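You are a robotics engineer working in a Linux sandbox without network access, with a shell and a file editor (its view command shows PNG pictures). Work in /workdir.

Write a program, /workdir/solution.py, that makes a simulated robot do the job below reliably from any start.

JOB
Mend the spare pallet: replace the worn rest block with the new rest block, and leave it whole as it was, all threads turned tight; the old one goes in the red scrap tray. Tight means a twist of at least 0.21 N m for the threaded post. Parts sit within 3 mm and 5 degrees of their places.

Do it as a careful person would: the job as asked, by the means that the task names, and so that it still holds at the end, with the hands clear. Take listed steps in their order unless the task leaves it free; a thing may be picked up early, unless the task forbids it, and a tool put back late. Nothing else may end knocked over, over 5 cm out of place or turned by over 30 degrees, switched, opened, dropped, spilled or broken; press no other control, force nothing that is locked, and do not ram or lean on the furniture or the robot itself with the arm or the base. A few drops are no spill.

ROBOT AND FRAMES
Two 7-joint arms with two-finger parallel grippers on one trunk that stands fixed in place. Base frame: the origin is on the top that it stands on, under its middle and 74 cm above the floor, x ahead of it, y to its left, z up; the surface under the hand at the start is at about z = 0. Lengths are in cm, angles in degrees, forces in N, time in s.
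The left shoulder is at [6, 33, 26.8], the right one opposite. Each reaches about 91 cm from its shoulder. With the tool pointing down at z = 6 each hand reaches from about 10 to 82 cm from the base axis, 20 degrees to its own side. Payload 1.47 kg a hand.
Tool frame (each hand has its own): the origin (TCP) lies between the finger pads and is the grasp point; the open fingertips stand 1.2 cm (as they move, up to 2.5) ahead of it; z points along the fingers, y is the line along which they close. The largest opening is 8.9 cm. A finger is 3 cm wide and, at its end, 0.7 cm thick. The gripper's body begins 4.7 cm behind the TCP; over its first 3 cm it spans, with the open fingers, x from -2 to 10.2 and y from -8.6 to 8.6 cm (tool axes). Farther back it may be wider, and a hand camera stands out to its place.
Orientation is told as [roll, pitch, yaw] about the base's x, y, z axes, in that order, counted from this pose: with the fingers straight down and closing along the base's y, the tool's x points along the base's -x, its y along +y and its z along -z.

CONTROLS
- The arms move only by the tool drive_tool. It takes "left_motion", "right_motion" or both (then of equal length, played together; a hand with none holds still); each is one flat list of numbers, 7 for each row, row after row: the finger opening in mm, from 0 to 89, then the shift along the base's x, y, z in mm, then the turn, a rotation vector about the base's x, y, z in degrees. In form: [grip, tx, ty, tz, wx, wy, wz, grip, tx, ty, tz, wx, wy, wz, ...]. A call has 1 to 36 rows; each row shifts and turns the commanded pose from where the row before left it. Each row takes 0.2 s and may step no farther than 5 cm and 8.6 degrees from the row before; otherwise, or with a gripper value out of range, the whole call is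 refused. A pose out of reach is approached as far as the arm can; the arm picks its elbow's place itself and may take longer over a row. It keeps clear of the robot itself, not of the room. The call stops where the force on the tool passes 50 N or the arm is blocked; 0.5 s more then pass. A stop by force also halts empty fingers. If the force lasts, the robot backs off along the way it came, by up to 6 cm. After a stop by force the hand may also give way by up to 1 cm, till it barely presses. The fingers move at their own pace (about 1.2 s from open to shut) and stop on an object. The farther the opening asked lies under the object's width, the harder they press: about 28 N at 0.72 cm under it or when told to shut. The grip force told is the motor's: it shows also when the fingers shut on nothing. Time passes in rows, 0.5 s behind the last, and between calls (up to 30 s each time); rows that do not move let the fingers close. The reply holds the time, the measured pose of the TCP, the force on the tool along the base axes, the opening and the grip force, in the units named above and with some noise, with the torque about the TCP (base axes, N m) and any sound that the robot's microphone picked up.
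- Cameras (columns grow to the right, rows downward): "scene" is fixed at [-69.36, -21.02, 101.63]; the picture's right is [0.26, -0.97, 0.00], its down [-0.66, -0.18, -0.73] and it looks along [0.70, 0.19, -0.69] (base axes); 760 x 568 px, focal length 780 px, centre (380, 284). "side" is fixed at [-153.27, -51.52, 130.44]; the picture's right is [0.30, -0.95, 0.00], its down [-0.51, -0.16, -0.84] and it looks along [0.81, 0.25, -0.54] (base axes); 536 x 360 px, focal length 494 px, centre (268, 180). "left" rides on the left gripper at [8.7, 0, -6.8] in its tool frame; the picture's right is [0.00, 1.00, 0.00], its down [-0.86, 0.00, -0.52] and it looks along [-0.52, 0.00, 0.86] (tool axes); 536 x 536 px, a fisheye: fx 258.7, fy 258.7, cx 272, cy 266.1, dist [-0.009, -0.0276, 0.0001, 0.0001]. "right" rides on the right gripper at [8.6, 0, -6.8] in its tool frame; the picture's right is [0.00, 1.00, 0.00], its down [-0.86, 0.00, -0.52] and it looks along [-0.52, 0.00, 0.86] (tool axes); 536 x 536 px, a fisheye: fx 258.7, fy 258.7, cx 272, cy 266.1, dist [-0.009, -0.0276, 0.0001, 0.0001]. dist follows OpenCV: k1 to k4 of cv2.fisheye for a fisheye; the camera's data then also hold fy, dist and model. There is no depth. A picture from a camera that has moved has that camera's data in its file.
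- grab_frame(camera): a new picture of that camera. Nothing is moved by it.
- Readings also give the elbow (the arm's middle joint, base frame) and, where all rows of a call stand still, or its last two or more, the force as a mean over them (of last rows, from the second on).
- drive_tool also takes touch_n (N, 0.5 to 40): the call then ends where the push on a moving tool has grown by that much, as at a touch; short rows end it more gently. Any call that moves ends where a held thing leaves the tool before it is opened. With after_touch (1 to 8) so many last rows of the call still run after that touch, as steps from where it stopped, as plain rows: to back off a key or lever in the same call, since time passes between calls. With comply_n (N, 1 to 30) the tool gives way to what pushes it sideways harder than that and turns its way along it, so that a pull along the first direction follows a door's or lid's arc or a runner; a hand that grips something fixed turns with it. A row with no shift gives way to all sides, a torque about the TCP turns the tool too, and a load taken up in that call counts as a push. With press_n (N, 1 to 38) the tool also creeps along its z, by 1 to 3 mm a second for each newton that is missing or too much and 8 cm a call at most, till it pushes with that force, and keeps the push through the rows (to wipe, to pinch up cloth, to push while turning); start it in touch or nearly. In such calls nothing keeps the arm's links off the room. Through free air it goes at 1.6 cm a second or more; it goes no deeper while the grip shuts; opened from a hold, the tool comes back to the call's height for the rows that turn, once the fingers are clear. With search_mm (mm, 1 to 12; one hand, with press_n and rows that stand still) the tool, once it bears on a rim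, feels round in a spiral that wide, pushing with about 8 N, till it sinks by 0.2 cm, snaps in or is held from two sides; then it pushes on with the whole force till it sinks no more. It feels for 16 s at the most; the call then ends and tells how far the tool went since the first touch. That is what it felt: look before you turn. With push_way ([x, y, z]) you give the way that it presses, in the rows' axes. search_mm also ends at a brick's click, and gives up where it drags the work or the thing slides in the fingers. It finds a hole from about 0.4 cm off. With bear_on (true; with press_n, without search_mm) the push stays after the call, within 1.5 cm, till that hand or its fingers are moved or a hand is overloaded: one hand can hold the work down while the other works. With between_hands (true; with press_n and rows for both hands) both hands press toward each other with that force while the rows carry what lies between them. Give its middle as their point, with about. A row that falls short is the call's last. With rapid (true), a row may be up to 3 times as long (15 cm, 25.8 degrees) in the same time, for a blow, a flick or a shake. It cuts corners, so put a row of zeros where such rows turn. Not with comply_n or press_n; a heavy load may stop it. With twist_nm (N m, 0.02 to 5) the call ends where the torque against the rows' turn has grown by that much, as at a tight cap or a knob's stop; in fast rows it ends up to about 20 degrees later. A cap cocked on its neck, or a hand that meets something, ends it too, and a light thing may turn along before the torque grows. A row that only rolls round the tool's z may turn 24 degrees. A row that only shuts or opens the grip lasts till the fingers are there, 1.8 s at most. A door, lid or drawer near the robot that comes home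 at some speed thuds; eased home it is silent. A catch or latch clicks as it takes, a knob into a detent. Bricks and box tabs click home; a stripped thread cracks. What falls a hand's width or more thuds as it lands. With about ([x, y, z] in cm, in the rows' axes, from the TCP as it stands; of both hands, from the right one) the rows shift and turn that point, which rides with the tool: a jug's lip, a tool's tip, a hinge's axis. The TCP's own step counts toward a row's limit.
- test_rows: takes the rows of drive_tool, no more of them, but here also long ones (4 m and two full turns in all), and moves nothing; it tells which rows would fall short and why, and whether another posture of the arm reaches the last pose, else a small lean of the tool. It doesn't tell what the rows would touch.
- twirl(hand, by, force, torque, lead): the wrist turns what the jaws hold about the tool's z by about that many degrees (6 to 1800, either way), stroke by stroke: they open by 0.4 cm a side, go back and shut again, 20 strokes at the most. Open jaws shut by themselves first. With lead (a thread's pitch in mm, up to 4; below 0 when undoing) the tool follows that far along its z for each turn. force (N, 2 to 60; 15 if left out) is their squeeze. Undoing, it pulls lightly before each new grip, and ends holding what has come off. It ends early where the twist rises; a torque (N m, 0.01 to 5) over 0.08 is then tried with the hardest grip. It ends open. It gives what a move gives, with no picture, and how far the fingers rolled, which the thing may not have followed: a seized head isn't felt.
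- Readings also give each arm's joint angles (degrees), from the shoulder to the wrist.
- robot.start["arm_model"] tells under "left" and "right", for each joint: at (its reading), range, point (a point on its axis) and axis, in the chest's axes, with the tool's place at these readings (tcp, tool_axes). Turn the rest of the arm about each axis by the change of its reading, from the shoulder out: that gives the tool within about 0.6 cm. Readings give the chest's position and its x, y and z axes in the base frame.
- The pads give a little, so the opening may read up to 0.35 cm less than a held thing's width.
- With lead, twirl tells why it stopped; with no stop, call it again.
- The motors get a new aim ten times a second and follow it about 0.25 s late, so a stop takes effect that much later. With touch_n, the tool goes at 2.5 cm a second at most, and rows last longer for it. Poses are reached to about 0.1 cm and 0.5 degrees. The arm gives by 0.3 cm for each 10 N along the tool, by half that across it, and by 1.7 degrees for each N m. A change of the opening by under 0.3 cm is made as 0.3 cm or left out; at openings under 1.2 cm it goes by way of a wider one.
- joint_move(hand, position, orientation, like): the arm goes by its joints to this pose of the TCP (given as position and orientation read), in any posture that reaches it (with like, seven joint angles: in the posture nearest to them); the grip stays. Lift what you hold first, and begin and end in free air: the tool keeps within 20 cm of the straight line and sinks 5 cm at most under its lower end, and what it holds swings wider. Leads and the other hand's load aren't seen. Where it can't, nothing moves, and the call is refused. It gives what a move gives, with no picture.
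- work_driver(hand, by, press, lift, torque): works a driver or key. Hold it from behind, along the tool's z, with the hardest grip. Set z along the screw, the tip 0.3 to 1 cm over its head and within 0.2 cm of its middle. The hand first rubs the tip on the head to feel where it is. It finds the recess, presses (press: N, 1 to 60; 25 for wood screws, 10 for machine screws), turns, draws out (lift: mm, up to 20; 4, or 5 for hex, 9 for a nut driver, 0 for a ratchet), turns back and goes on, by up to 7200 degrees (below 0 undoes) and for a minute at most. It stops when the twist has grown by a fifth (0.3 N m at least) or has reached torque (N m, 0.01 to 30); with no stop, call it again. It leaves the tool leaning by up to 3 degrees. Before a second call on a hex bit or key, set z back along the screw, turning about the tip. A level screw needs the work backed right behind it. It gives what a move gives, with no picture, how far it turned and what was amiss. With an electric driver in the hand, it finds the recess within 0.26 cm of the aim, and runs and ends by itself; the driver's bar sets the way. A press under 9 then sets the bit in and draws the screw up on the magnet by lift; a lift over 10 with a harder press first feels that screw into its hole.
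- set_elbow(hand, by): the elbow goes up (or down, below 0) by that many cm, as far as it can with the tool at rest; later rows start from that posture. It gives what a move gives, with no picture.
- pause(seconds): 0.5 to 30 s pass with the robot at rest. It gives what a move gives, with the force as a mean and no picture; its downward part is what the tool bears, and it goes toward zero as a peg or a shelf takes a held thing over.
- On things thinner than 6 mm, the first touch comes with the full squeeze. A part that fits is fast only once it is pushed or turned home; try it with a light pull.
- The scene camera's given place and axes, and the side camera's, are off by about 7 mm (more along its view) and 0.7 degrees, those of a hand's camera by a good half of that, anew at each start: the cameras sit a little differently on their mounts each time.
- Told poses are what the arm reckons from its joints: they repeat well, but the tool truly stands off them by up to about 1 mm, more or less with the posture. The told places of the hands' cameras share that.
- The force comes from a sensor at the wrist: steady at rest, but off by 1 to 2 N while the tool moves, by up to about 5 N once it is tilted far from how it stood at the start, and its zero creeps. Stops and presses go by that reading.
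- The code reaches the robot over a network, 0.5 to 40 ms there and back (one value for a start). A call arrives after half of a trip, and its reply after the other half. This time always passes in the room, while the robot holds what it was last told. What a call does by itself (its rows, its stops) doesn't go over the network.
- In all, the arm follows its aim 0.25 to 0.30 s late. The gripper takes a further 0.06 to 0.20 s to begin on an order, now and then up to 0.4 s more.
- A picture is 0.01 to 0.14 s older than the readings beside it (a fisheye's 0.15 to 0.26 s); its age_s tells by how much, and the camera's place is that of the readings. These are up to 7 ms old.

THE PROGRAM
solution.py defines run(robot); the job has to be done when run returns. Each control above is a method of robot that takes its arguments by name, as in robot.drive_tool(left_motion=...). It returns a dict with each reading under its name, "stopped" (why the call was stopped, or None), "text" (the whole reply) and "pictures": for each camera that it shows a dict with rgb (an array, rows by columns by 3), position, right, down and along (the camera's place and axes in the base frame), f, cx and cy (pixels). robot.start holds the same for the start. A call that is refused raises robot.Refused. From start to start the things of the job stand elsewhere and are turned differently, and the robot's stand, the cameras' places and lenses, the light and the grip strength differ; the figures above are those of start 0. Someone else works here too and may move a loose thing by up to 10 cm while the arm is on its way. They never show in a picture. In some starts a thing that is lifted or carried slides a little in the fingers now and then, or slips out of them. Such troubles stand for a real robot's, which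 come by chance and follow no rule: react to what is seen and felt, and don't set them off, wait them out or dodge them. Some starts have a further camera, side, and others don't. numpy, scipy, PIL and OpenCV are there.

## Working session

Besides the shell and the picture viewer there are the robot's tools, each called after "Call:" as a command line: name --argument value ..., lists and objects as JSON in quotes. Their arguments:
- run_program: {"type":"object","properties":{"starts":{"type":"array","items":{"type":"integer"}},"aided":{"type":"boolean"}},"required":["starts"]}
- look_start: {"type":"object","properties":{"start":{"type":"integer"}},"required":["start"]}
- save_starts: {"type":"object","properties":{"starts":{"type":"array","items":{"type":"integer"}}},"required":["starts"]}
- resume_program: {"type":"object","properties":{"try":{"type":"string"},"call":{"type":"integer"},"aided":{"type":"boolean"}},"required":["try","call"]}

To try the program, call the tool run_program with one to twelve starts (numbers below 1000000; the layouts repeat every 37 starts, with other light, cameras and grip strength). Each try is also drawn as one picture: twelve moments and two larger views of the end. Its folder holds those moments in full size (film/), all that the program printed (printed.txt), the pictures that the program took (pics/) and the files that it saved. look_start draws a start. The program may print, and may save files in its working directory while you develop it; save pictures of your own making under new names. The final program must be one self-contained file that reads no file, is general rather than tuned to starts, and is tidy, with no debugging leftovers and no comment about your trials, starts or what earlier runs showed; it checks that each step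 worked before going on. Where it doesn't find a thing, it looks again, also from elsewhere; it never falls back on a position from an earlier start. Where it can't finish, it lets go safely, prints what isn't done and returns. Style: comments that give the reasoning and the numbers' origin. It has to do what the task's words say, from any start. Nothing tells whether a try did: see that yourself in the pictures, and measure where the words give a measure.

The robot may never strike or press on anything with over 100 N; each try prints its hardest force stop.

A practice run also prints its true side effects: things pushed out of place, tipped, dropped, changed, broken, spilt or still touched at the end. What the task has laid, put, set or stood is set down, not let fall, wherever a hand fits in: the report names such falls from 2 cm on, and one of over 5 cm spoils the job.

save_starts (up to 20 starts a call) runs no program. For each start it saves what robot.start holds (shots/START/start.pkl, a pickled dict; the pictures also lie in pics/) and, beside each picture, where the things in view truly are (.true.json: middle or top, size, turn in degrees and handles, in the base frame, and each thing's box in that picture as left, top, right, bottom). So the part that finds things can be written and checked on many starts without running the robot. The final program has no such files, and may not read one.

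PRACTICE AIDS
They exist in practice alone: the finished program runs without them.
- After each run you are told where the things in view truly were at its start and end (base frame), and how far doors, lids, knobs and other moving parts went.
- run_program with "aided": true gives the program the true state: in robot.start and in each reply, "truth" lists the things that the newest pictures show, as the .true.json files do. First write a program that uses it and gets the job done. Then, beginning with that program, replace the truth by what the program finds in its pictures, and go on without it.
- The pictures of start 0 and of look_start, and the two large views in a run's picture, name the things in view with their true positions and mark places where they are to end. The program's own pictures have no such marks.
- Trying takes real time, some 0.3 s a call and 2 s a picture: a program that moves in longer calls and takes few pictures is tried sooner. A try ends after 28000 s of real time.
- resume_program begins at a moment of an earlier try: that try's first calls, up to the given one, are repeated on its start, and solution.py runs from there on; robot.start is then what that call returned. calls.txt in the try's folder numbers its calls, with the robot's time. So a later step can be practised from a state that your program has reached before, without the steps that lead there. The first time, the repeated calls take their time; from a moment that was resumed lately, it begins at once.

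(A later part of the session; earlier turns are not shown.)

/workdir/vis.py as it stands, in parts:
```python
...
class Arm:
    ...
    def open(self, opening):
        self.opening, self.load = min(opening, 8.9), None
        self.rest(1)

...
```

View /workdir/runs/058_start305/film/04_121s.png

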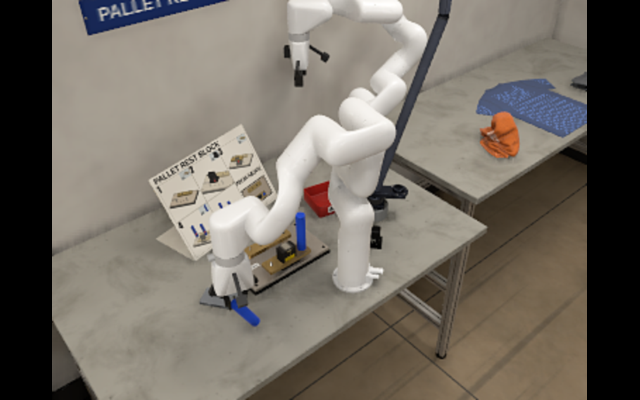

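```bash
cd /workdir && ls runs/058_start305/pics | head -40; cat src/e_job.py
```

```text
000_left.json
000_left.png
000_right.json
000_right.png
000_scene.json
000_scene.png
000_side.json
000_side.png
012_left.json
012_left.png
016_left.json
016_left.png
019_left.json
019_left.png
024_left.json
024_left.png
027_left.json
027_left.png
035_left.json
035_left.png
039_left.json
039_left.png
040_left.json
040_left.png
104_left.json
104_left.png
107_left.json
107_left.png
111_left.json
111_left.png
114_left.json
114_left.png
119_left.json
119_left.png
127_left.json
127_left.png
136_left.json
136_left.png
141_left.json
141_left.png


# ---------------------------------------------------------------- the job

STROKE = 260            # degrees of one stroke of the wrist
LEAD = 0.125 * STROKE / 360     # how far a post goes in a stroke, at 1.25 mm pitch
TIGHT = 0.21            # N m, as asked
FIRM = 0.38             # N m, what is aimed for, to have a margin
# Heights over the deck of each part's underside: where it belongs, and where it
# would stand on the tops of dowels, block or studs instead of going over them.
HOME = {BLOCK: 0.0, KEEPER: 1.2, POST: 2.2}
RIM = {BLOCK: 1.0, KEEPER: 6.6, POST: 3.6}
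THREAD = 0.56           # a post not yet screwed in stands that much higher


class Part:
    def __init__(self, name, shape, pose, along=0.0):
        self.name, self.shape, self.pose = name, shape, pose
        self.home = frame([along, 0, HOME.get(shape, 0)])     # in the pallet's frame
        self.lost = False     # whether it must be searched for
        self.grip = self.in_hand = None       # while it is held: how, and its pose in the tool's frame

    @property
    def middle(self):
        return placed(self.pose, self.shape.middle)

    @property
    def lying(self):
        """Whether it is on its side. The keeper plate at most leans on something."""
        return self.shape is not KEEPER and tilt(self.pose) > 40

    def boxes(self):
        if self.shape is TRAY:        # its floor, and walls of under 1 cm
            length, width, height = TRAY.size
            return [(self.pose, (length, width, FLOOR))] + [
                (self.pose @ frame(place * side), size) for side in (-1, 1)
                for place, size in ((X * (length - 1) / 2, (1, width, height)),
                                    (Y * (width - 1) / 2, (length, 1, height)))]
        return [(self.pose @ frame(UP * piece[:, 2].min()), np.ptp(piece, axis=0)) for piece in self.shape.pieces]


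class Grip:
    """A way to hold a part: the tool's pose in the part's frame. The fingers close
    along the given bearing, lean about that line, and may be shifted along the part."""

    righting = np.eye(4)      # how the part moves as the fingers close on it

    def __init__(self, shape, closing=90, lean=0, along=0):
        from_below = abs(lean) > 90           # a block on its head is taken by its flange
        self.width = 3.0 if shape is POST else np.ptp(shape.pieces[0 if from_below else -1] @ heading(closing))
        self.opening = self.width + (2.2 if abs(lean) < 40 else 1.4)      # what has fallen lies near things
        # The pads take a post by its top 4.5 cm (more when it has to be stood up),
        # the block by its body, and the keeper just down to its underside. They
        # still hold when they go less deep by the slack.
        height, self.slack = {POST: (11.7 - abs(lean) / 25, 2.0), BLOCK: (5.1 - abs(lean) / 50, 2.3),
                              KEEPER: (2.15, 0.45)}[shape]
        if from_below:
            height, self.slack = 0.8, 1.0
        place = UP * height + along * (UP if shape is POST else X)
        self.tool = frame(place, turn(UP, closing - 90) @ turn(Y, lean) @ DOWN)
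        # A block is held best across its narrow way; a post can be turned only from straight over it.
        self.cost = abs(along) + 3 * (shape is BLOCK and self.width > 4) + 10 * (shape is POST and 0 < abs(lean) < 40)

    def on(self, pose):
        """The tool's pose for taking hold of a part that has the given one."""
        return pose @ self.righting @ self.tool

    def keep_off(self, room, pose):
        """Back out until the tips clear what lies under them. Tells whether they do."""
        tips = box_points((-1.5, 1.5), (self.opening / 2, self.opening / 2 + 0.8), [fingertip(self.width)] * 2)
        tool = self.on(pose)
        back = (room.rise(placed(tool, np.vstack([tips, tips * [1, -1, 1]])), 0) + 0.15) / max(-tool[2, 2], 0.3)
        self.tool = self.tool @ frame(-UP * np.clip(back, 0, self.slack))
        self.cost += 2 * max(back, 0)
        return back < self.slack + 0.3        # the arm gives by that much at 10 N


class EndGrip(Grip):
    """A lying block held between its top and its underside, from the given bearing in
    its frame. It cannot be stood up so, but the hand spans the other way. The pads
    stay 0.8 cm short of its middle, or the tips would meet the table before it does."""

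    def __init__(self, way, side):
        self.width, self.opening, self.slack, self.cost = BLOCK.size[2], BLOCK.size[2] + 1.4, 0.7, 5
        inward = heading(way)
        self.tool = frame(BLOCK.middle - 0.8 * inward, np.c_[np.cross(UP * side, inward), UP * side, inward])


class RailGrip(Grip):
    """The keeper plate held by one of the rails beside its window, with a finger in
    the window. That needs room on one of its long sides only. Over a plate that is
    propped up the hand may stay upright: the closing pads roll the plate level."""

    def __init__(self, closing, lean, side, roll):
        super().__init__(KEEPER, closing, lean)
        self.width, self.opening, self.slack, self.cost = 0.95, 2.35, 0.3, 6 + abs(roll) / 5
        rail = Y * side * (KEEPER.size[1] - self.width) / 2
        self.tool = shifted(self.tool, rail + UP * 0.5)       # the tips of nearly shut fingers stand out farther
        self.righting = spun(np.eye(4), turn(X, roll), rail + KEEPER.middle)


class Job:
    def __init__(self, robot):
        self.robot = robot
        self.arm, self.idle = Arm(robot, "left"), Arm(robot, "right")
        self.pallet = None
        self.mount = np.zeros(6)      # the hand camera's error
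        self.parts = []
        self.reserved = None          # where the keeper plate is to be put aside
        self.bare = False             # where the table is free
        self.leaflet = []             # boxes that cover the leaflet
        self.other = 0                # heights of whatever else is on the table
        self.step = None              # what is being done
        self.failed = []              # poses of the hand in which it did not get hold of a part

    # ------------------------------------------------------------ looking

    def look(self):
        """A picture from the hand, which must have come to rest."""
        picture = self.robot.grab_frame(camera=self.arm.side)["pictures"][self.arm.side]
        return View(picture, self.mount, self.arm.pose, self.arm.read("gripper_width"))

    def look_round(self, point, height, twists=(-110, 0, 110)):
        """Views from all sides of a point: the camera circles it as the hand turns.
        Where the hand has no room, it looks from farther out in front of the arm."""
        self.arm.unwind()
        out = (point - self.arm.shoulder) * [1, 1, 0]
        point = self.arm.shoulder + unit(out) * np.clip(norm(out), 22, 62) + UP * height
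        aside = unit((self.arm.shoulder + X * 30 - point) * [1, 1, 0])
        room, views = self.room(), []
        for twist in sorted(twists, reverse=bool(self.arm.polar(self.arm.aim)[3] > 0)):
            for distance in (0, 6, 12, 18):
                pose = self.arm.upright(point + aside * distance, twist)
                rise = max(room.rise(placed(pose, hand_points(self.arm.opening)), 3.5) + 2, 0)
                route = self.find_route(shifted(pose, UP * rise)) if rise < 14 else None
                if route:
                    self.arm.follow(route, 4)
                    views.append(self.look())
                    break
        return views or [self.look()]

    def pallet_boxes(self):
        """Deck, studs, dowels, and the brass bar with its pins."""
        boxes = [(PALLET_MIDDLE - UP * DECK, (30, 18.5, DECK)), (0 * X, (4.6, 0.6, 1.0)), (BAR, BAR_SIZE)]
        for side in (-1, 1):
            boxes += [(X * 6 * side, (0.8, 0.8, 3.6)), (BAR + X * 6.5 * side, (0.8, 0.8, 3.2))]
        return [(self.pallet @ frame(place), size) for place, size in boxes]

    def boxes(self, without=None):
        boxes = ROBOT_BOXES + self.leaflet + [(frame(self.idle.aim[:3, 3] - UP * 3), (14, 17, 30))]
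        if self.pallet is not None:
            boxes += self.pallet_boxes()
        for part in self.parts:
            if part is not without and part.in_hand is None:
                boxes = boxes + part.boxes()
        return boxes

    def room(self, without=None):
        return Room(self.boxes(without), self.other)

    def screened(self, views, part):
        """The views, told what may hide the part: the other parts on the pallet."""
        for view in views:
            view.screens = [box for other in self.parts for box in other.boxes()
                            if other is not part and other.in_hand is None and self.on_pallet(other)]
        return views

    def use(self, side):
        """Work with one arm, and keep the other one aside."""
        if self.arm.side != side:
            self.arm, self.idle = self.idle, self.arm
        self.idle.park()
        self.arm.rise()
        self.arm.open(8.9)
        # At rest a hand is twisted by about half a turn, and only joint 7 tells which
        # way round. The right arm is the left one's mirror image.
        twist = self.arm.read("joint angles")[6] * (1 if side == "left" else -1)
        self.arm.play(self.arm.roll(-0.4 * twist))

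    def survey(self):
        """Find all things, and learn how the hand's camera sits."""
        self.parts = []
        hands = {side: Arm(self.robot, side) for side in ("left", "right")}       # as they stood at the start
        views = [View(picture, tool=hands[name].pose, opening=hands[name].opening) if name in hands else View(picture)
                 for name, picture in self.robot.start["pictures"].items()]
        for side, way in ((None, 0), ("left", -40), ("right", 40)):
            if side:          # the first pictures did not do: look from over the middle
                self.use(side)
                views = self.look_round(self.arm.shoulder + heading(way) * 26, 36)
            seat = guess_seat(views)
            if seat is None:
                continue
            self.use("left" if seat[1] > 0 else "right")
            views = self.look_round(seat, 29, (-120, -60, 0, 60, 120))
            seat = guess_seat(views)
            pallet = None if seat is None else search_pallet(views, seat)
            self.pallet = None if pallet is None else fit_pallet(pallet, views, self.mount)
            if self.pallet is not None:
                break
        else:
            raise GiveUp("the pallet is nowhere to be seen")

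        self.posts = [Part("post", POST, None, along) for along in STUDS]
        self.keeper, self.worn = Part("keeper plate", KEEPER, None), Part("worn block", BLOCK, None)
        self.parts = self.posts + [self.keeper, self.worn]
        for part in self.parts:
            part.pose = self.pallet @ part.home
        self.leaflet = find_leaflet(views, self.pallet)
        self.new, self.tray = Part("new block", BLOCK, None), Part("scrap tray", TRAY, None)
        for part in (self.tray, self.new):
            self.discover(part, views, self.pallet[:3, 3])
            self.parts.append(part)
        self.chart(views)

    def chart(self, views):
        """Note where the table is bare. What covers it besides the known things is
        taken to be as high as the post stand."""
        self.bare = self.bare | bare_table(views, self.pallet)
        known = ndimage.distance_transform_edt(Room(self.boxes()).heights == 0) * Room.STEP
        self.other = 3.0 * ~self.bare * ((known > 1.5) | (self.other > 0))

    def discover(self, part, views, centre):
        """Search the whole table for a part, from more places if need be."""
        for way in (None, 60, -60, 0, 120, -120):
            if way is not None:
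                centre = self.arm.shoulder + heading(way) * 36
                views = self.look_round(centre, 32)
            if self.locate(part, views, centre, 45):
                return
        raise GiveUp(f"the {part.name} is nowhere to be seen")

    def locate(self, part, views, centre, reach):
        """Search the views for a part. Tells whether it was found."""
        # Other things of its colour must not be taken for it: its twin, or the brass bar.
        alike = [box for other in self.parts for box in other.boxes()
                 if other is not part and other.shape is part.shape]
        if part.shape is KEEPER:
            alike.append((self.pallet @ frame(BAR), BAR_SIZE))
        for view, (pose, (length, width, height)) in itertools.product(views, alike):
            view.hide(placed(pose, slab(length + 0.6, width + 0.6, 0.3, np.linspace(0, height + 0.3, 5))))
        taken, likely = self.boxes(part), []
        if part.lost and part is not self.tray:   # it may have dropped home, straight down, or on anything
            taken = ROBOT_BOXES + self.leaflet + alike
            likely = [self.pallet @ part.home, part.pose, shifted(part.pose, -UP * part.pose[2, 3])]
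        pose = search(part.shape, self.screened(views, part), centre, reach, taken, likely)
        if pose is not None:
            if part.lost and pose[:3, 0] @ part.pose[:3, 0] < 0:      # of two like turns, the nearer
                pose = pose @ level([0, 0, 0], 180)
            part.pose, part.lost = pose, False
            self.straighten(part)
        return pose is not None

    def straighten(self, part):
        """Make use of how a part must lie: level ones rest on table or deck."""
        if part.shape in (POST, KEEPER) and tilt(part.pose) > 90:     # both ends look alike
            part.pose = spun(part.pose, turn(part.pose[:3, 1], 180), part.middle)
        if tilt(part.pose) < (5 if part.shape is BLOCK else 3):
            foot = part.pose[:3, 3].copy()
            if np.abs(RESTS - foot[2]).min() < 0.7:
                foot[2] = RESTS[np.argmin(np.abs(RESTS - foot[2]))]
            part.pose = level(foot, bearing(part.pose[:3, 0]))

    def recover(self, part):
        """Find a part that is not where it was."""
        views = self.look_round(part.middle, 24)
        self.check_pallet(views)
        if not self.locate(part, views, part.middle, 20):
            self.discover(part, self.look_round(part.middle, 34), part.middle)
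        elif part is not self.tray and norm(self.tray.middle - part.middle) < 22:
            self.check_tray(views)
        self.chart(views)
        if part.shape is POST and part.lying:
            self.find_bore(part)

    def find_bore(self, post):
        """Turn a lying post's frame so that its underside is the end with the dark bore."""
< truncated lines 317-700 >
...m.settle(tool(rim + 0.5), part.in_hand[:3, 3])
            self.arm.line(shifted(self.arm.aim, -UP * (proud() + 0.6)), step=0.3, touch_n=5)
            # The fits leave under 0.1 cm of play. A part that stops on a rim is felt
            # in; one that is home must not be, as the spiral would drag the pallet.
            for _ in range(2):
                if proud() > 0.4:
                    self.arm.rest(press_n=8, search_mm=4, push_way=[0, 0, -1])
            if proud() < 0.4:
                return
            self.arm.line(shifted(self.arm.aim, UP * (max(rim + 1.5, 7.5) - bottom - proud())), step=0.6, rest=2)
        raise Trouble("it does not go home")

    def drag(self, part):
        """Draw a part 3.5 cm away from what it lies against. Fingertips 1.6 cm apart
        ride on a lying post without letting it roll, and fit in the keeper's window;
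        where its middle is hemmed in, they press on it near an end."""
        room, opening = self.room(part), 1.6
        points = placed(part.pose, shape_points(part.shape))

        def hindrance(way):       # how far things stand up into its path, or it would fall
            path = points + heading(way) * np.array([1, 2, 3.5])[:, None, None]
            drop = points[:, 2].min() - Room.at(room.heights, path[-1].mean(0))
            return (np.clip(Room.at(room.padded[1], path) - path[..., 2], 0, 1).mean()
                    + np.clip(Room.at(room.padded[2], path[-1]) - path[-1, :, 2], 0, 1).mean() + 0.1 * max(drop, 0))

        to_open = unit(self.spots(part, part.lying)[0][0][:3, 3] - part.middle)
        pull = heading(min(range(0, 360, 15), key=lambda way: hindrance(way) - 0.02 * heading(way) @ to_open)) * 3.5
        length = bearing(part.pose[:3, 2 if part.lying else 0])
        top = np.r_[part.middle[:2], points[:, 2].max() + fingertip(opening)]
        poses = [frame(top + heading(length) * along, turn(UP, length + yaw) @ turn(Y, lean) @ DOWN)
                 for along in {POST: (0, 3.5, -3.5), KEEPER: (0, 5.5, -5.5)}.get(part.shape, (0,))
                 for yaw in (0, 180) for lean in (0, 20, -20, 35, -35)]
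        poses.sort(key=lambda pose: self.awkward(room, pose, opening) + 0.3 * norm(pose[:3, 3] - top))
        self.arm.open(opening)
        for tool in poses[:15]:
            route = self.find_route(shifted(tool, UP * 4))
            if route and self.arm.reaches(route, [shifted(tool, -UP), shifted(tool, pull - UP)]):
                break
        else:
            raise Trouble("the arm finds no way there")
        self.travel(shifted(tool, UP * 4))
        part.lost = True
        self.arm.line(shifted(tool, -UP * 3.5), step=0.25, touch_n=4)     # slowly: the table does not give
        # Much higher, the fingers are on something else. The keeper's tilt shows poorly.
        if self.arm.pose[2, 3] < top[2] + (2.0 if part.shape is KEEPER else 0.9):
            self.arm.line(shifted(self.arm.aim, pull), step=0.3, rest=2, press_n=4, push_way=[0, 0, -1])
        self.arm.line(shifted(self.arm.aim, UP * 5), step=0.6)

    def let_go(self):
        """After a trouble: set down what is still held, and get the hand clear."""
        for part in self.parts:
            if part.in_hand is not None and self.arm.holds():
                with suppress(Trouble):
                    self.arm.line(shifted(self.arm.aim, UP * 2), step=0.5, rest=2, touch_n=12)
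                    self.sight_load(part)
                    part.pose = self.arm.pose @ part.in_hand
                    self.set_down(part, self.plan(part, self.spots(part))[1])
            if part.in_hand is not None and self.arm.holds():
                with suppress(Trouble):       # no way to a better spot: down where it is
                    self.arm.line(shifted(self.arm.aim, -UP * 30), step=0.5, touch_n=3)
            if part.in_hand is not None:
                part.pose, part.in_hand, part.lost = self.arm.pose @ part.in_hand, None, True
        with suppress(Trouble):
            # Empty fingers stay as they are: opening could knock over what fell beside them.
            self.arm.open(self.arm.read("gripper_width") + 1.4 * (self.arm.read("gripper_force") > 5))
            if self.arm.aim[2, 3] < 24:
                self.arm.withdraw()

    # ------------------------------------------------------------ threads

    def centre_on(self, post, twist):
        """Put the open hand exactly on the axis of a post that is on its stud."""
        point = placed(self.pallet @ post.home, UP * 11.7)
        point[2] = post.pose[2, 3] + 11.7
        self.arm.play(self.arm.roll(twist - self.arm.polar(self.arm.aim)[3]))
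        self.arm.settle(self.arm.upright(point, twist), np.zeros(3))

    def regrip(self, twist):
        """Open, turn the wrist back to the twist, and grip the post again.
        Returns the sensor's zeros for lift and torque."""
        # A hand that is off the post's axis makes it bind, and the readings jump.
        # Giving way at both ends of a stroke brings the hand onto the axis.
        self.arm.give_way()
        self.arm.open(4.2)
        poses = self.arm.roll(twist - self.arm.polar(self.arm.aim)[3])
        self.arm.play(poses + poses[-1:] * 3)
        zeros = self.arm.force()[2], self.arm.read("wrist_torque")[2]
        self.arm.grip(3.0)
        self.arm.give_way()
        return zeros

    def unscrew(self, post, grip):
        """Turn a post out, and end holding it."""
        self.approach(post, grip, -STROKE / 2)
        post.pose = fit(POST, post.pose, [self.look()], STANDING, 0.6)
        self.centre_on(post, -STROKE / 2)
        # A post that has only been put on its stud jams when it is turned out
        # at once; it comes free after a part turn inward.
        jammed = post.pose[2, 3] > DECK + HOME[POST] + THREAD - 0.15
        for _ in range(14):
            if jammed:
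                self.regrip(0)
                self.arm.play(self.arm.roll(-STROKE / 2, -LEAD / 2), twist_nm=0.2)
            lift, torque = self.regrip(-STROKE / 2)
            # The arm gives by 0.3 cm for 10 N: these rises pull with 4 N while it
            # turns and with 10 N at the end, unless the post has come off.
            stroke = [shifted(pose, UP * 0.12) for pose in [self.arm.aim] + self.arm.roll(STROKE, LEAD)]
            self.arm.play(stroke + [shifted(stroke[-1], UP * 0.18)] * 4)
            jammed = abs(self.arm.read("wrist_torque")[2] - torque) > 0.18
            eased = shifted(self.arm.aim, -UP * (0.3 + jammed * LEAD))
            # The thread's last turn has play, so only a real lift shows that it is off.
            if self.arm.force()[2] - lift > -3.8 and self.lifts(1.2):
                post.pose = shifted(post.pose, UP * (self.arm.pose[2, 3] - 11.7 - post.pose[2, 3]))
                return
            self.arm.line(eased)
        raise Trouble("it does not come off")

    def run_in(self, post):
        """Put a post on its stud, and turn it in to just short of the keeper plate.
        One post alone would tip the plate over the block's flange, and its far end
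        would then keep the other post off its thread."""
        if self.on_pallet(post):
            self.approach(post, Grip(POST), STROKE / 2)
        else:
            # On the thread's mouth a post can lean far over, so it gets its first
            # stroke before the fingers open.
            goal = self.fetch(post)
            twist = self.arm.polar(goal @ inverse(post.in_hand))[3]
            self.fit_on(post, spun(goal, turn(UP, STROKE / 2 - twist)))
            post.pose, post.in_hand = shifted(self.pallet @ post.home, UP * (THREAD - LEAD)), None
            self.stroke_in()
            self.arm.open(5.2)
        self.centre_on(post, STROKE / 2)
        for _ in range(int((post.pose[2, 3] - DECK - HOME[POST]) / LEAD)):
            self.regrip(STROKE / 2)
            if self.stroke_in():
                break
        if self.leave(post) > THREAD / 2:
            raise Trouble("its thread has not caught")

    def stroke_in(self):
        """Tells whether the post bears on something: running in takes under 0.05 N m."""
        return self.arm.play(self.arm.roll(-STROKE, -LEAD), twist_nm=0.1)

    def leave(self, post):
        """Let go of a post, and see how far it stands over its home."""
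        self.arm.open(5.2)
        self.arm.rest(2)
        post.pose = fit(POST, shifted(self.pallet @ post.home, UP * 0.2), [self.look()], STANDING, 0.7)
        self.arm.line(shifted(self.arm.aim, UP * 8))
        return post.pose[2, 3] - DECK - HOME[POST]

    def creep(self):
        """Turn on in steps of 3 degrees, for as long as the post bears but does not
        hold firmly. Tells the torque that it bore at the end, and the turn."""
        _, zero = self.regrip(60)
        torques = []
        while len(torques) < 40:
            self.arm.play(self.arm.roll(-3) * 3)
            torques.append(self.arm.read("wrist_torque")[2] - zero)
            # One reading can be 0.1 N m off, so a firm stop has to show twice. The
            # fingers slip at 0.35 to 0.55 N m, well before the thread could strip.
            if len(torques) >= 3 and min(torques[-2:]) > FIRM:
                return min(torques[-2:]), 3 * len(torques)
            loose = len(torques) >= 4 and np.median(torques[-4:]) < 0.07
            slipping = np.median([0] * 10 + torques[-20:]) > 1.4 * TIGHT
            if loose or slipping:
                break
        return np.median(torques[-10:]), 3 * len(torques)

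    def tighten(self, post):
        """Turn a post until it holds. Tells how far the hand had to turn."""
        self.approach(post, Grip(POST), 60)
        self.centre_on(post, 60)
        turned = 0
        for _ in range(8):
            torque, degrees = self.creep()
            turned += degrees
            if torque > 1.25 * TIGHT:
                break
            self.regrip(STROKE / 2)
            self.stroke_in()
            turned += STROKE / 2 - self.arm.polar(self.arm.aim)[3]
        if self.leave(post) > 0.25:
            raise Trouble("it is not down on the keeper plate")
        if torque < 1.1 * TIGHT:
            raise Trouble("it does not get tight")
        return turned

    # ------------------------------------------------------------ steps

    def attempt(self, step, action, *parts):
        """Do a step; after a trouble let go, look afresh and try again."""
        self.step = step
        for _ in range(9):
            try:
                self.arm.unwind()
                for thing in self.parts:
                    if thing.lost:
                        self.recover(thing)
                return action(*parts)
            except Trouble as trouble:
                reason = str(trouble)
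                print(f"Trouble to {step}: {reason}.")
                self.let_go()
        raise GiveUp(reason)

    def move_aside(self, part):
        grip, goal = self.plan(part, self.spots(part))
        self.take(part, grip)
        self.set_down(part, goal)

    def stand_up(self, part):
        """A part that is not level sits askew in the fingers, so it is set down first."""
        if tilt(part.pose) > 1 and not self.on_pallet(part):
            self.move_aside(part)
            self.arm.unwind()

    def put_aside(self, part):
        if tilt(part.pose) > 1 or part.pose[2, 3] > 0.3:      # else it stands on the table already
            self.move_aside(part)

    def scrap(self, part):
        if self.in_tray(part):
            return
        self.stand_up(part)
        floor = self.tray.pose @ frame(UP * FLOOR)
        grip, goal = self.plan(part, [(floor @ level([0, 0, 0], yaw), 0) for yaw in range(0, 180, 30)])
        self.take(part, grip)
        # Over the rim's height all the way, since the tray may have been moved.
        self.arm.line(shifted(self.arm.aim, UP * max(6.5 - (self.arm.pose @ part.in_hand)[2, 3], 0)), step=1.2)
        self.travel(shifted(goal, UP * 6.5) @ inverse(part.in_hand), part)
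        before = self.tray.pose
        self.confirm(self.tray, self.look(), 1.5)
        self.lower(part, shifted(goal, (self.tray.pose - before)[:3, 3]))
        if not self.in_tray(part):
            raise Trouble("it is not in the tray")

    def fetch(self, part):
        """Pick a part up for its place on the pallet; tells the pose it is to have."""
        self.stand_up(part)
        grip, goal = self.plan(part, [(self.pallet @ part.home, 0)])
        self.take(part, grip)
        return goal

    def put_on(self, part):
        if not self.on_pallet(part):
            self.fit_on(part, self.fetch(part))
            self.release(part, DECK + HOME[part.shape])
        if not self.on_pallet(part):
            raise Trouble("it is not at its place")

    def inspect(self):
        """A last look from all sides at the pallet, and at the tray."""
        views = self.look_round(self.pallet[:3, 3], 28)
        self.check_pallet(views)
        for part in self.posts + [self.keeper, self.new]:
            # Only the posts show their height well; they are down only if all is.
            part.pose = fit(part.shape, self.pallet @ part.home, self.screened(views, part),
                            STANDING if part.shape is POST else FLAT)
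            if match(part.shape, part.pose, views) < 0.35 or not self.on_pallet(part):
                raise Trouble(f"the {part.name} is not at its place")
        for part in (self.tray, self.worn):
            part.lost = match(part.shape, fit(part.shape, part.pose, views, FLAT), views, 1.5) < 0.3

    def mend(self):
        self.attempt("find the things", self.survey)
        self.reserved = self.spots(self.keeper)[0][0][:3, 3]
        for number, post in enumerate(self.posts, 1):
            self.attempt(f"take post {number} off", self.put_aside, post)
        self.attempt("take the keeper plate off", self.put_aside, self.keeper)
        self.attempt("put the worn block in the tray", self.scrap, self.worn)
        self.attempt("put the new block on", self.put_on, self.new)
        self.attempt("put the keeper plate back", self.put_on, self.keeper)
        for number, post in enumerate(self.posts, 1):
            self.attempt(f"screw post {number} on", self.run_in, post)
        # Tightening one post can ease the other, so they take turns until one
        # holds at once: within the 25 degrees that pads and wrist give.
        for visit in range(8):
            turned = self.attempt("turn the posts tight", self.tighten, self.posts[(visit + 1) % 2])
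            if visit >= 2 and turned < 25:
                break
        self.attempt("check the pallet", self.inspect)
        self.attempt("keep the worn block in the tray", self.scrap, self.worn)


def run(robot):
    job = Job(robot)
    try:
        job.mend()
        print("The pallet is mended.")
    except GiveUp as error:
        with suppress(Trouble):
            job.arm.rise()
        print(f"Not done: {job.step}, and all after it ({error}).")
```

```bash
cd /workdir && cat src/d_arm.py
```

```text
# ---------------------------------------------------------------- moving

DOWN = np.diag([-1.0, 1.0, -1.0])     # the tool's axes at orientation [0, 0, 0]
MAX_TWIST = 135   # either side of the hand's natural yaw; beyond it the elbow swings wide


class Arm:
    """One arm, driven by absolute poses of its tool."""

    def __init__(self, robot, side):
        self.robot, self.side, self.reply = robot, side, robot.start
        self.shoulder = np.array([6.0, 33.0 if side == "left" else -33.0, 0])
        self.aim, self.opening = self.pose, self.read("gripper_width")
        self.load = None      # the width of what it holds

    def read(self, name):
        return np.array(self.reply[f"{self.side}_{name}"], float)

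    @property
    def pose(self):
        axes = Rotation.from_euler("xyz", self.read("orientation"), degrees=True).as_matrix()
        return frame(self.read("position"), axes @ DOWN)

    def holds(self):
        # A firm grip reads 22 to 29 N, fingers with nothing between them none.
        return (self.load is not None and self.read("gripper_force") > 10
                and abs(self.read("gripper_width") - self.load) < 0.4)

    def misses(self, goal, distance, degrees):
        return norm((self.pose - goal)[:3, 3]) > distance or norm(turn_between(self.pose, goal)) > degrees

    def rows(self, poses):
        rows = []
        for before, pose in zip([self.aim] + poses, poses):
            rows += [np.clip(self.opening * 10, 0, 89), *(pose - before)[:3, 3] * 10, *turn_between(before, pose)]
        return [float(value) for value in rows]

    def play(self, poses, **guards):
        """Go through the poses. Tells whether one of the guards stopped the arm."""
        stopped = None
        while poses and not stopped:
            now, poses = poses[:36], poses[36:]
            try:
                self.reply = self.robot.drive_tool(**{self.side + "_motion": self.rows(now)}, **guards)
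            except self.robot.Refused as refusal:
                raise Trouble(f"the move was refused ({refusal})") from None
            stopped = self.reply["stopped"]
            # The next rows start where the last ones aimed, unless the arm did not get there.
            strayed = stopped or "press_n" in guards
            short = not strayed and self.misses(now[-1], 1, 4)
            self.aim = self.pose if strayed or short else now[-1]
            if self.load is not None and not self.holds():
                raise Trouble("it slipped out of the fingers")
            if short:
                raise Trouble("the arm fell short")
        if stopped and (not guards or self.load is not None and "blocked" in stopped):
            raise Trouble("the arm was stopped: " + stopped)
        return bool(stopped)

    def line(self, goal, step=2.5, rest=0, **guards):
        start = self.aim
        shift, rotation = (goal - start)[:3, 3], turn_between(start, goal)
        count = int(max(norm(shift) / step, norm(rotation) / 8)) + 1
        poses = [shifted(spun(start, turn(rotation, share)), shift * share)
                 for share in np.arange(1, count + 1) / count]
        return self.play(poses + [goal] * rest, **guards)

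    def rest(self, rows=3, **guards):
        return self.play([self.aim] * rows, **guards)

    def force(self):
        """The force on the tool, as a mean if the last rows were at rest."""
        return self.read("mean force" if f"{self.side}_mean force" in self.reply else "force")

    def give_way(self):
        """Go with what pulls the hand sideways. Arm and pads give by some 0.03 cm a newton."""
        pull = self.force() * [1, 1, 0]
        if norm(pull) > 2:        # less is within what the sensor and the joints can tell
            self.line(shifted(self.aim, np.clip(0.03 * pull, -0.4, 0.4)), rest=2)

    def open(self, opening):
        self.opening, self.load = min(opening, 8.9), None
        self.rest(1)

    def grip(self, width):
        """Squeeze fully (that takes 0.72 cm under the width), but no farther, so
        that fingers that lose their load do not sweep it aside."""
        self.opening = width - 1.0
        self.rest(3)
        self.load = width
        if not self.holds():
            self.load = None
            raise Trouble("the fingers did not close on it")

    def roll(self, degrees, rise=0.0):
        """Poses that turn the tool about the upright through its TCP."""
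        count = int(abs(degrees) / 23.5) + 1      # such rows may turn 24 degrees
        return [shifted(spun(self.aim, turn(UP, degrees * share)), UP * rise * share)
                for share in np.arange(1, count + 1) / count]

    def settle(self, goal, point):
        """Bring the tool to the goal more exactly than the 0.1 cm and 0.5 degrees
        of a plain move, judged at a point in its frame. Friction in the joints
        leaves the same error after the same approach, so each try comes from above."""
        aim = goal
        self.line(shifted(aim, UP * 0.8))
        for attempt in range(3):
            self.play([shifted(aim, UP * 0.8)] * (2 * bool(attempt)) + [shifted(aim, UP * 0.4), aim, aim])
            miss = placed(goal, point) - placed(self.pose, point)
            if norm(miss[:2]) < 0.04 and norm(turn_between(self.pose, goal)) < 0.45:
                break
            aim = goal @ inverse(self.pose) @ aim

    def polar(self, pose):
        """Bearing and distance from the shoulder, height, twist and lean of a pose.
        At twist 0 the camera is on the far side, and joint 7 mid-range."""
        out = pose[:3, 3] - self.shoulder
        back = -pose[:3, 2]
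        lean = unit(np.cross(UP, back)) * np.degrees(np.arccos(np.clip(back[2], -1, 1)))
        twist = wrap(bearing(turn(lean, -1) @ pose[:3, 0]) - bearing(out))
        return np.array([bearing(out), norm(out[:2]), out[2], twist, *(turn(UP, -bearing(out)) @ lean)[:2]])

    def unpolar(self, way, distance, height, twist, *lean):
        axes = turn(UP, way) @ turn([*lean, 0], 1) @ turn(UP, twist + 180) @ DOWN
        return frame(self.shoulder + heading(way) * distance + UP * height, axes)

    def upright(self, point, twist=0):
        """The tool straight down at a point."""
        out = point - self.shoulder
        return self.unpolar(bearing(out), norm(out[:2]), out[2], twist, 0, 0)

    def swing(self, *corners):
        """Closely spaced poses through polar corners. Going round the shoulder like
        this keeps the elbow up and the wrist unwound."""
        poses = [self.unpolar(*corners[0])]
        for start, goal in zip(corners, corners[1:]):
            # Fine enough that no point of the hand jumps more than about 2 cm.
            count = int(np.max(np.abs(goal - start) / [3, 2, 3, 10, 5, 5])) + 1
            poses += [self.unpolar(*values) for values in np.linspace(start, goal, count + 1)[1:]]
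        return poses

    def follow(self, poses, step):
        """Go along closely spaced poses in rows of the given length, and come to rest."""
        poses = [self.aim] + poses
        time = np.cumsum([0] + [max(norm((b - a)[:3, 3]) / step, norm(turn_between(a, b)) / 8.2) + 1e-6
                                for a, b in zip(poses, poses[1:])])
        rows = []
        for moment in np.linspace(0, time[-1], int(time[-1]) + 2)[1:]:
            index = np.searchsorted(time, moment - 1e-9) - 1
            before, after = poses[index:index + 2]
            share = (moment - time[index]) / (time[index + 1] - time[index])
            rows.append(shifted(spun(before, turn(turn_between(before, after), share)),
                                (after - before)[:3, 3] * share))
        self.play(rows + [poses[-1]] * 2)
        if self.misses(self.aim, 0.25, 0.8):      # more than friction leaves: the aim was reckoned wrongly
            self.aim = self.pose
        self.raise_elbow()

    def raise_elbow(self, aside=12):
        """As the hand turns, the elbow drifts aside: toward the room, and in the end
        into postures that the arm cannot get out of."""
        out = unit((self.aim[:3, 3] - self.shoulder) * [1, 1, 0])
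        if abs(np.cross(out, self.read("elbow") - self.shoulder)[2]) > aside:
            with suppress(self.robot.Refused):
                self.reply = self.robot.set_elbow(hand=self.side, by=30)

    def passes_upright(self, start, goal):
        """Whether the upper arm passes the upright between two poses of the tool, 35
        to 45 cm out. Unless the elbow is then in line, the shoulder flips round,
        and near the arm's column a flipped one lets the elbow sink to the table."""
        near, far = sorted(self.polar(pose)[1] for pose in (start, goal))
        return near < 45 and far > 35 and far - near > 4

    def flipped(self):
        return abs(self.read("joint angles")[2]) > 90

    def unwind(self):
        """Go back to the plain posture if shoulder or wrist has flipped over or is
        near the end of its range: that leaves no room for a full stroke."""
        joints = self.read("joint angles")
        if self.flipped() or abs(joints[4]) > 90 or joints[5] < 0 or abs(joints[6]) > 170:
            self.rise()
            with suppress(Trouble):
                self.line(self.upright(self.aim[:3, 3], self.polar(self.aim)[3]))
            ahead = self.shoulder + X * 28 + UP * 42
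            with suppress(self.robot.Refused):
                self.reply = self.robot.joint_move(hand=self.side, position=ahead.tolist(), orientation=[0, 0, 180],
                                                   like=[0, -40, 0, 120, 0, 100, 0])
                self.aim = self.pose

    def rise(self):
        """Straight up, to where the hand is over everything on the table."""
        self.line(shifted(self.aim, UP * max(36 - self.aim[2, 3], 0)), step=4)

    def withdraw(self):
        """Feel the way back out of a tight place. An arm that is then too folded to
        go straight up rights the hand and stretches as it goes."""
        self.line(self.aim @ frame(-UP * 6), step=0.5, touch_n=15)
        self.raise_elbow()
        if not self.reaches([shifted(self.aim, UP * 10)]):
            now = self.polar(self.aim)
            for out in (0, 6, -6):
                route = self.swing(now, np.r_[now[:4] + [0, out, 10, 0], 0, 0])[1:]
                if self.reaches(route):
                    self.play(route, touch_n=8)
                    return

    def park(self):
        """Out of the other arm's way. A wall may stand close by, so the hand first
        draws in along its own arm, and then feels its way round to straight ahead."""
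        self.rise()
        now = self.polar(self.aim)
        drawn = np.r_[now[0], min(now[1], 23), now[2:]]
        self.follow(self.swing(now, drawn), 4)
        if self.play(self.swing(drawn, np.r_[0, drawn[1:]])[1:], touch_n=8):
            touched = self.polar(self.aim)
            self.play(self.swing(touched, touched + [np.sign(now[0]) * 10, 0, 0, 0, 0, 0])[1:])

    def reaches(self, *routes):
        """Whether the arm can go along these routes in turn. A call takes 36 rows."""
        poses = []
        for route in routes:
            picks = np.unique(np.linspace(0, len(route) - 1, 17).round().astype(int))
            poses += [route[index] for index in picks]
        try:
            return "short" not in self.robot.test_rows(**{self.side + "_motion": self.rows(poses)})["text"]
        except self.robot.Refused:
            return False
```

```bash
cd /workdir && python3 -c "
from PIL import Image
n=['104','107','111','114','119','127','136','141']
W=Image.new('RGB',(4*400,2*400))
for i,k in enumerate(n):
    W.paste(Image.open(f'runs/058_start305/pics/{k}_left.png').resize((400,400)),((i%4)*400,(i//4)*400))
W.save('v/s305.png')"
```

```text
(no output)
```

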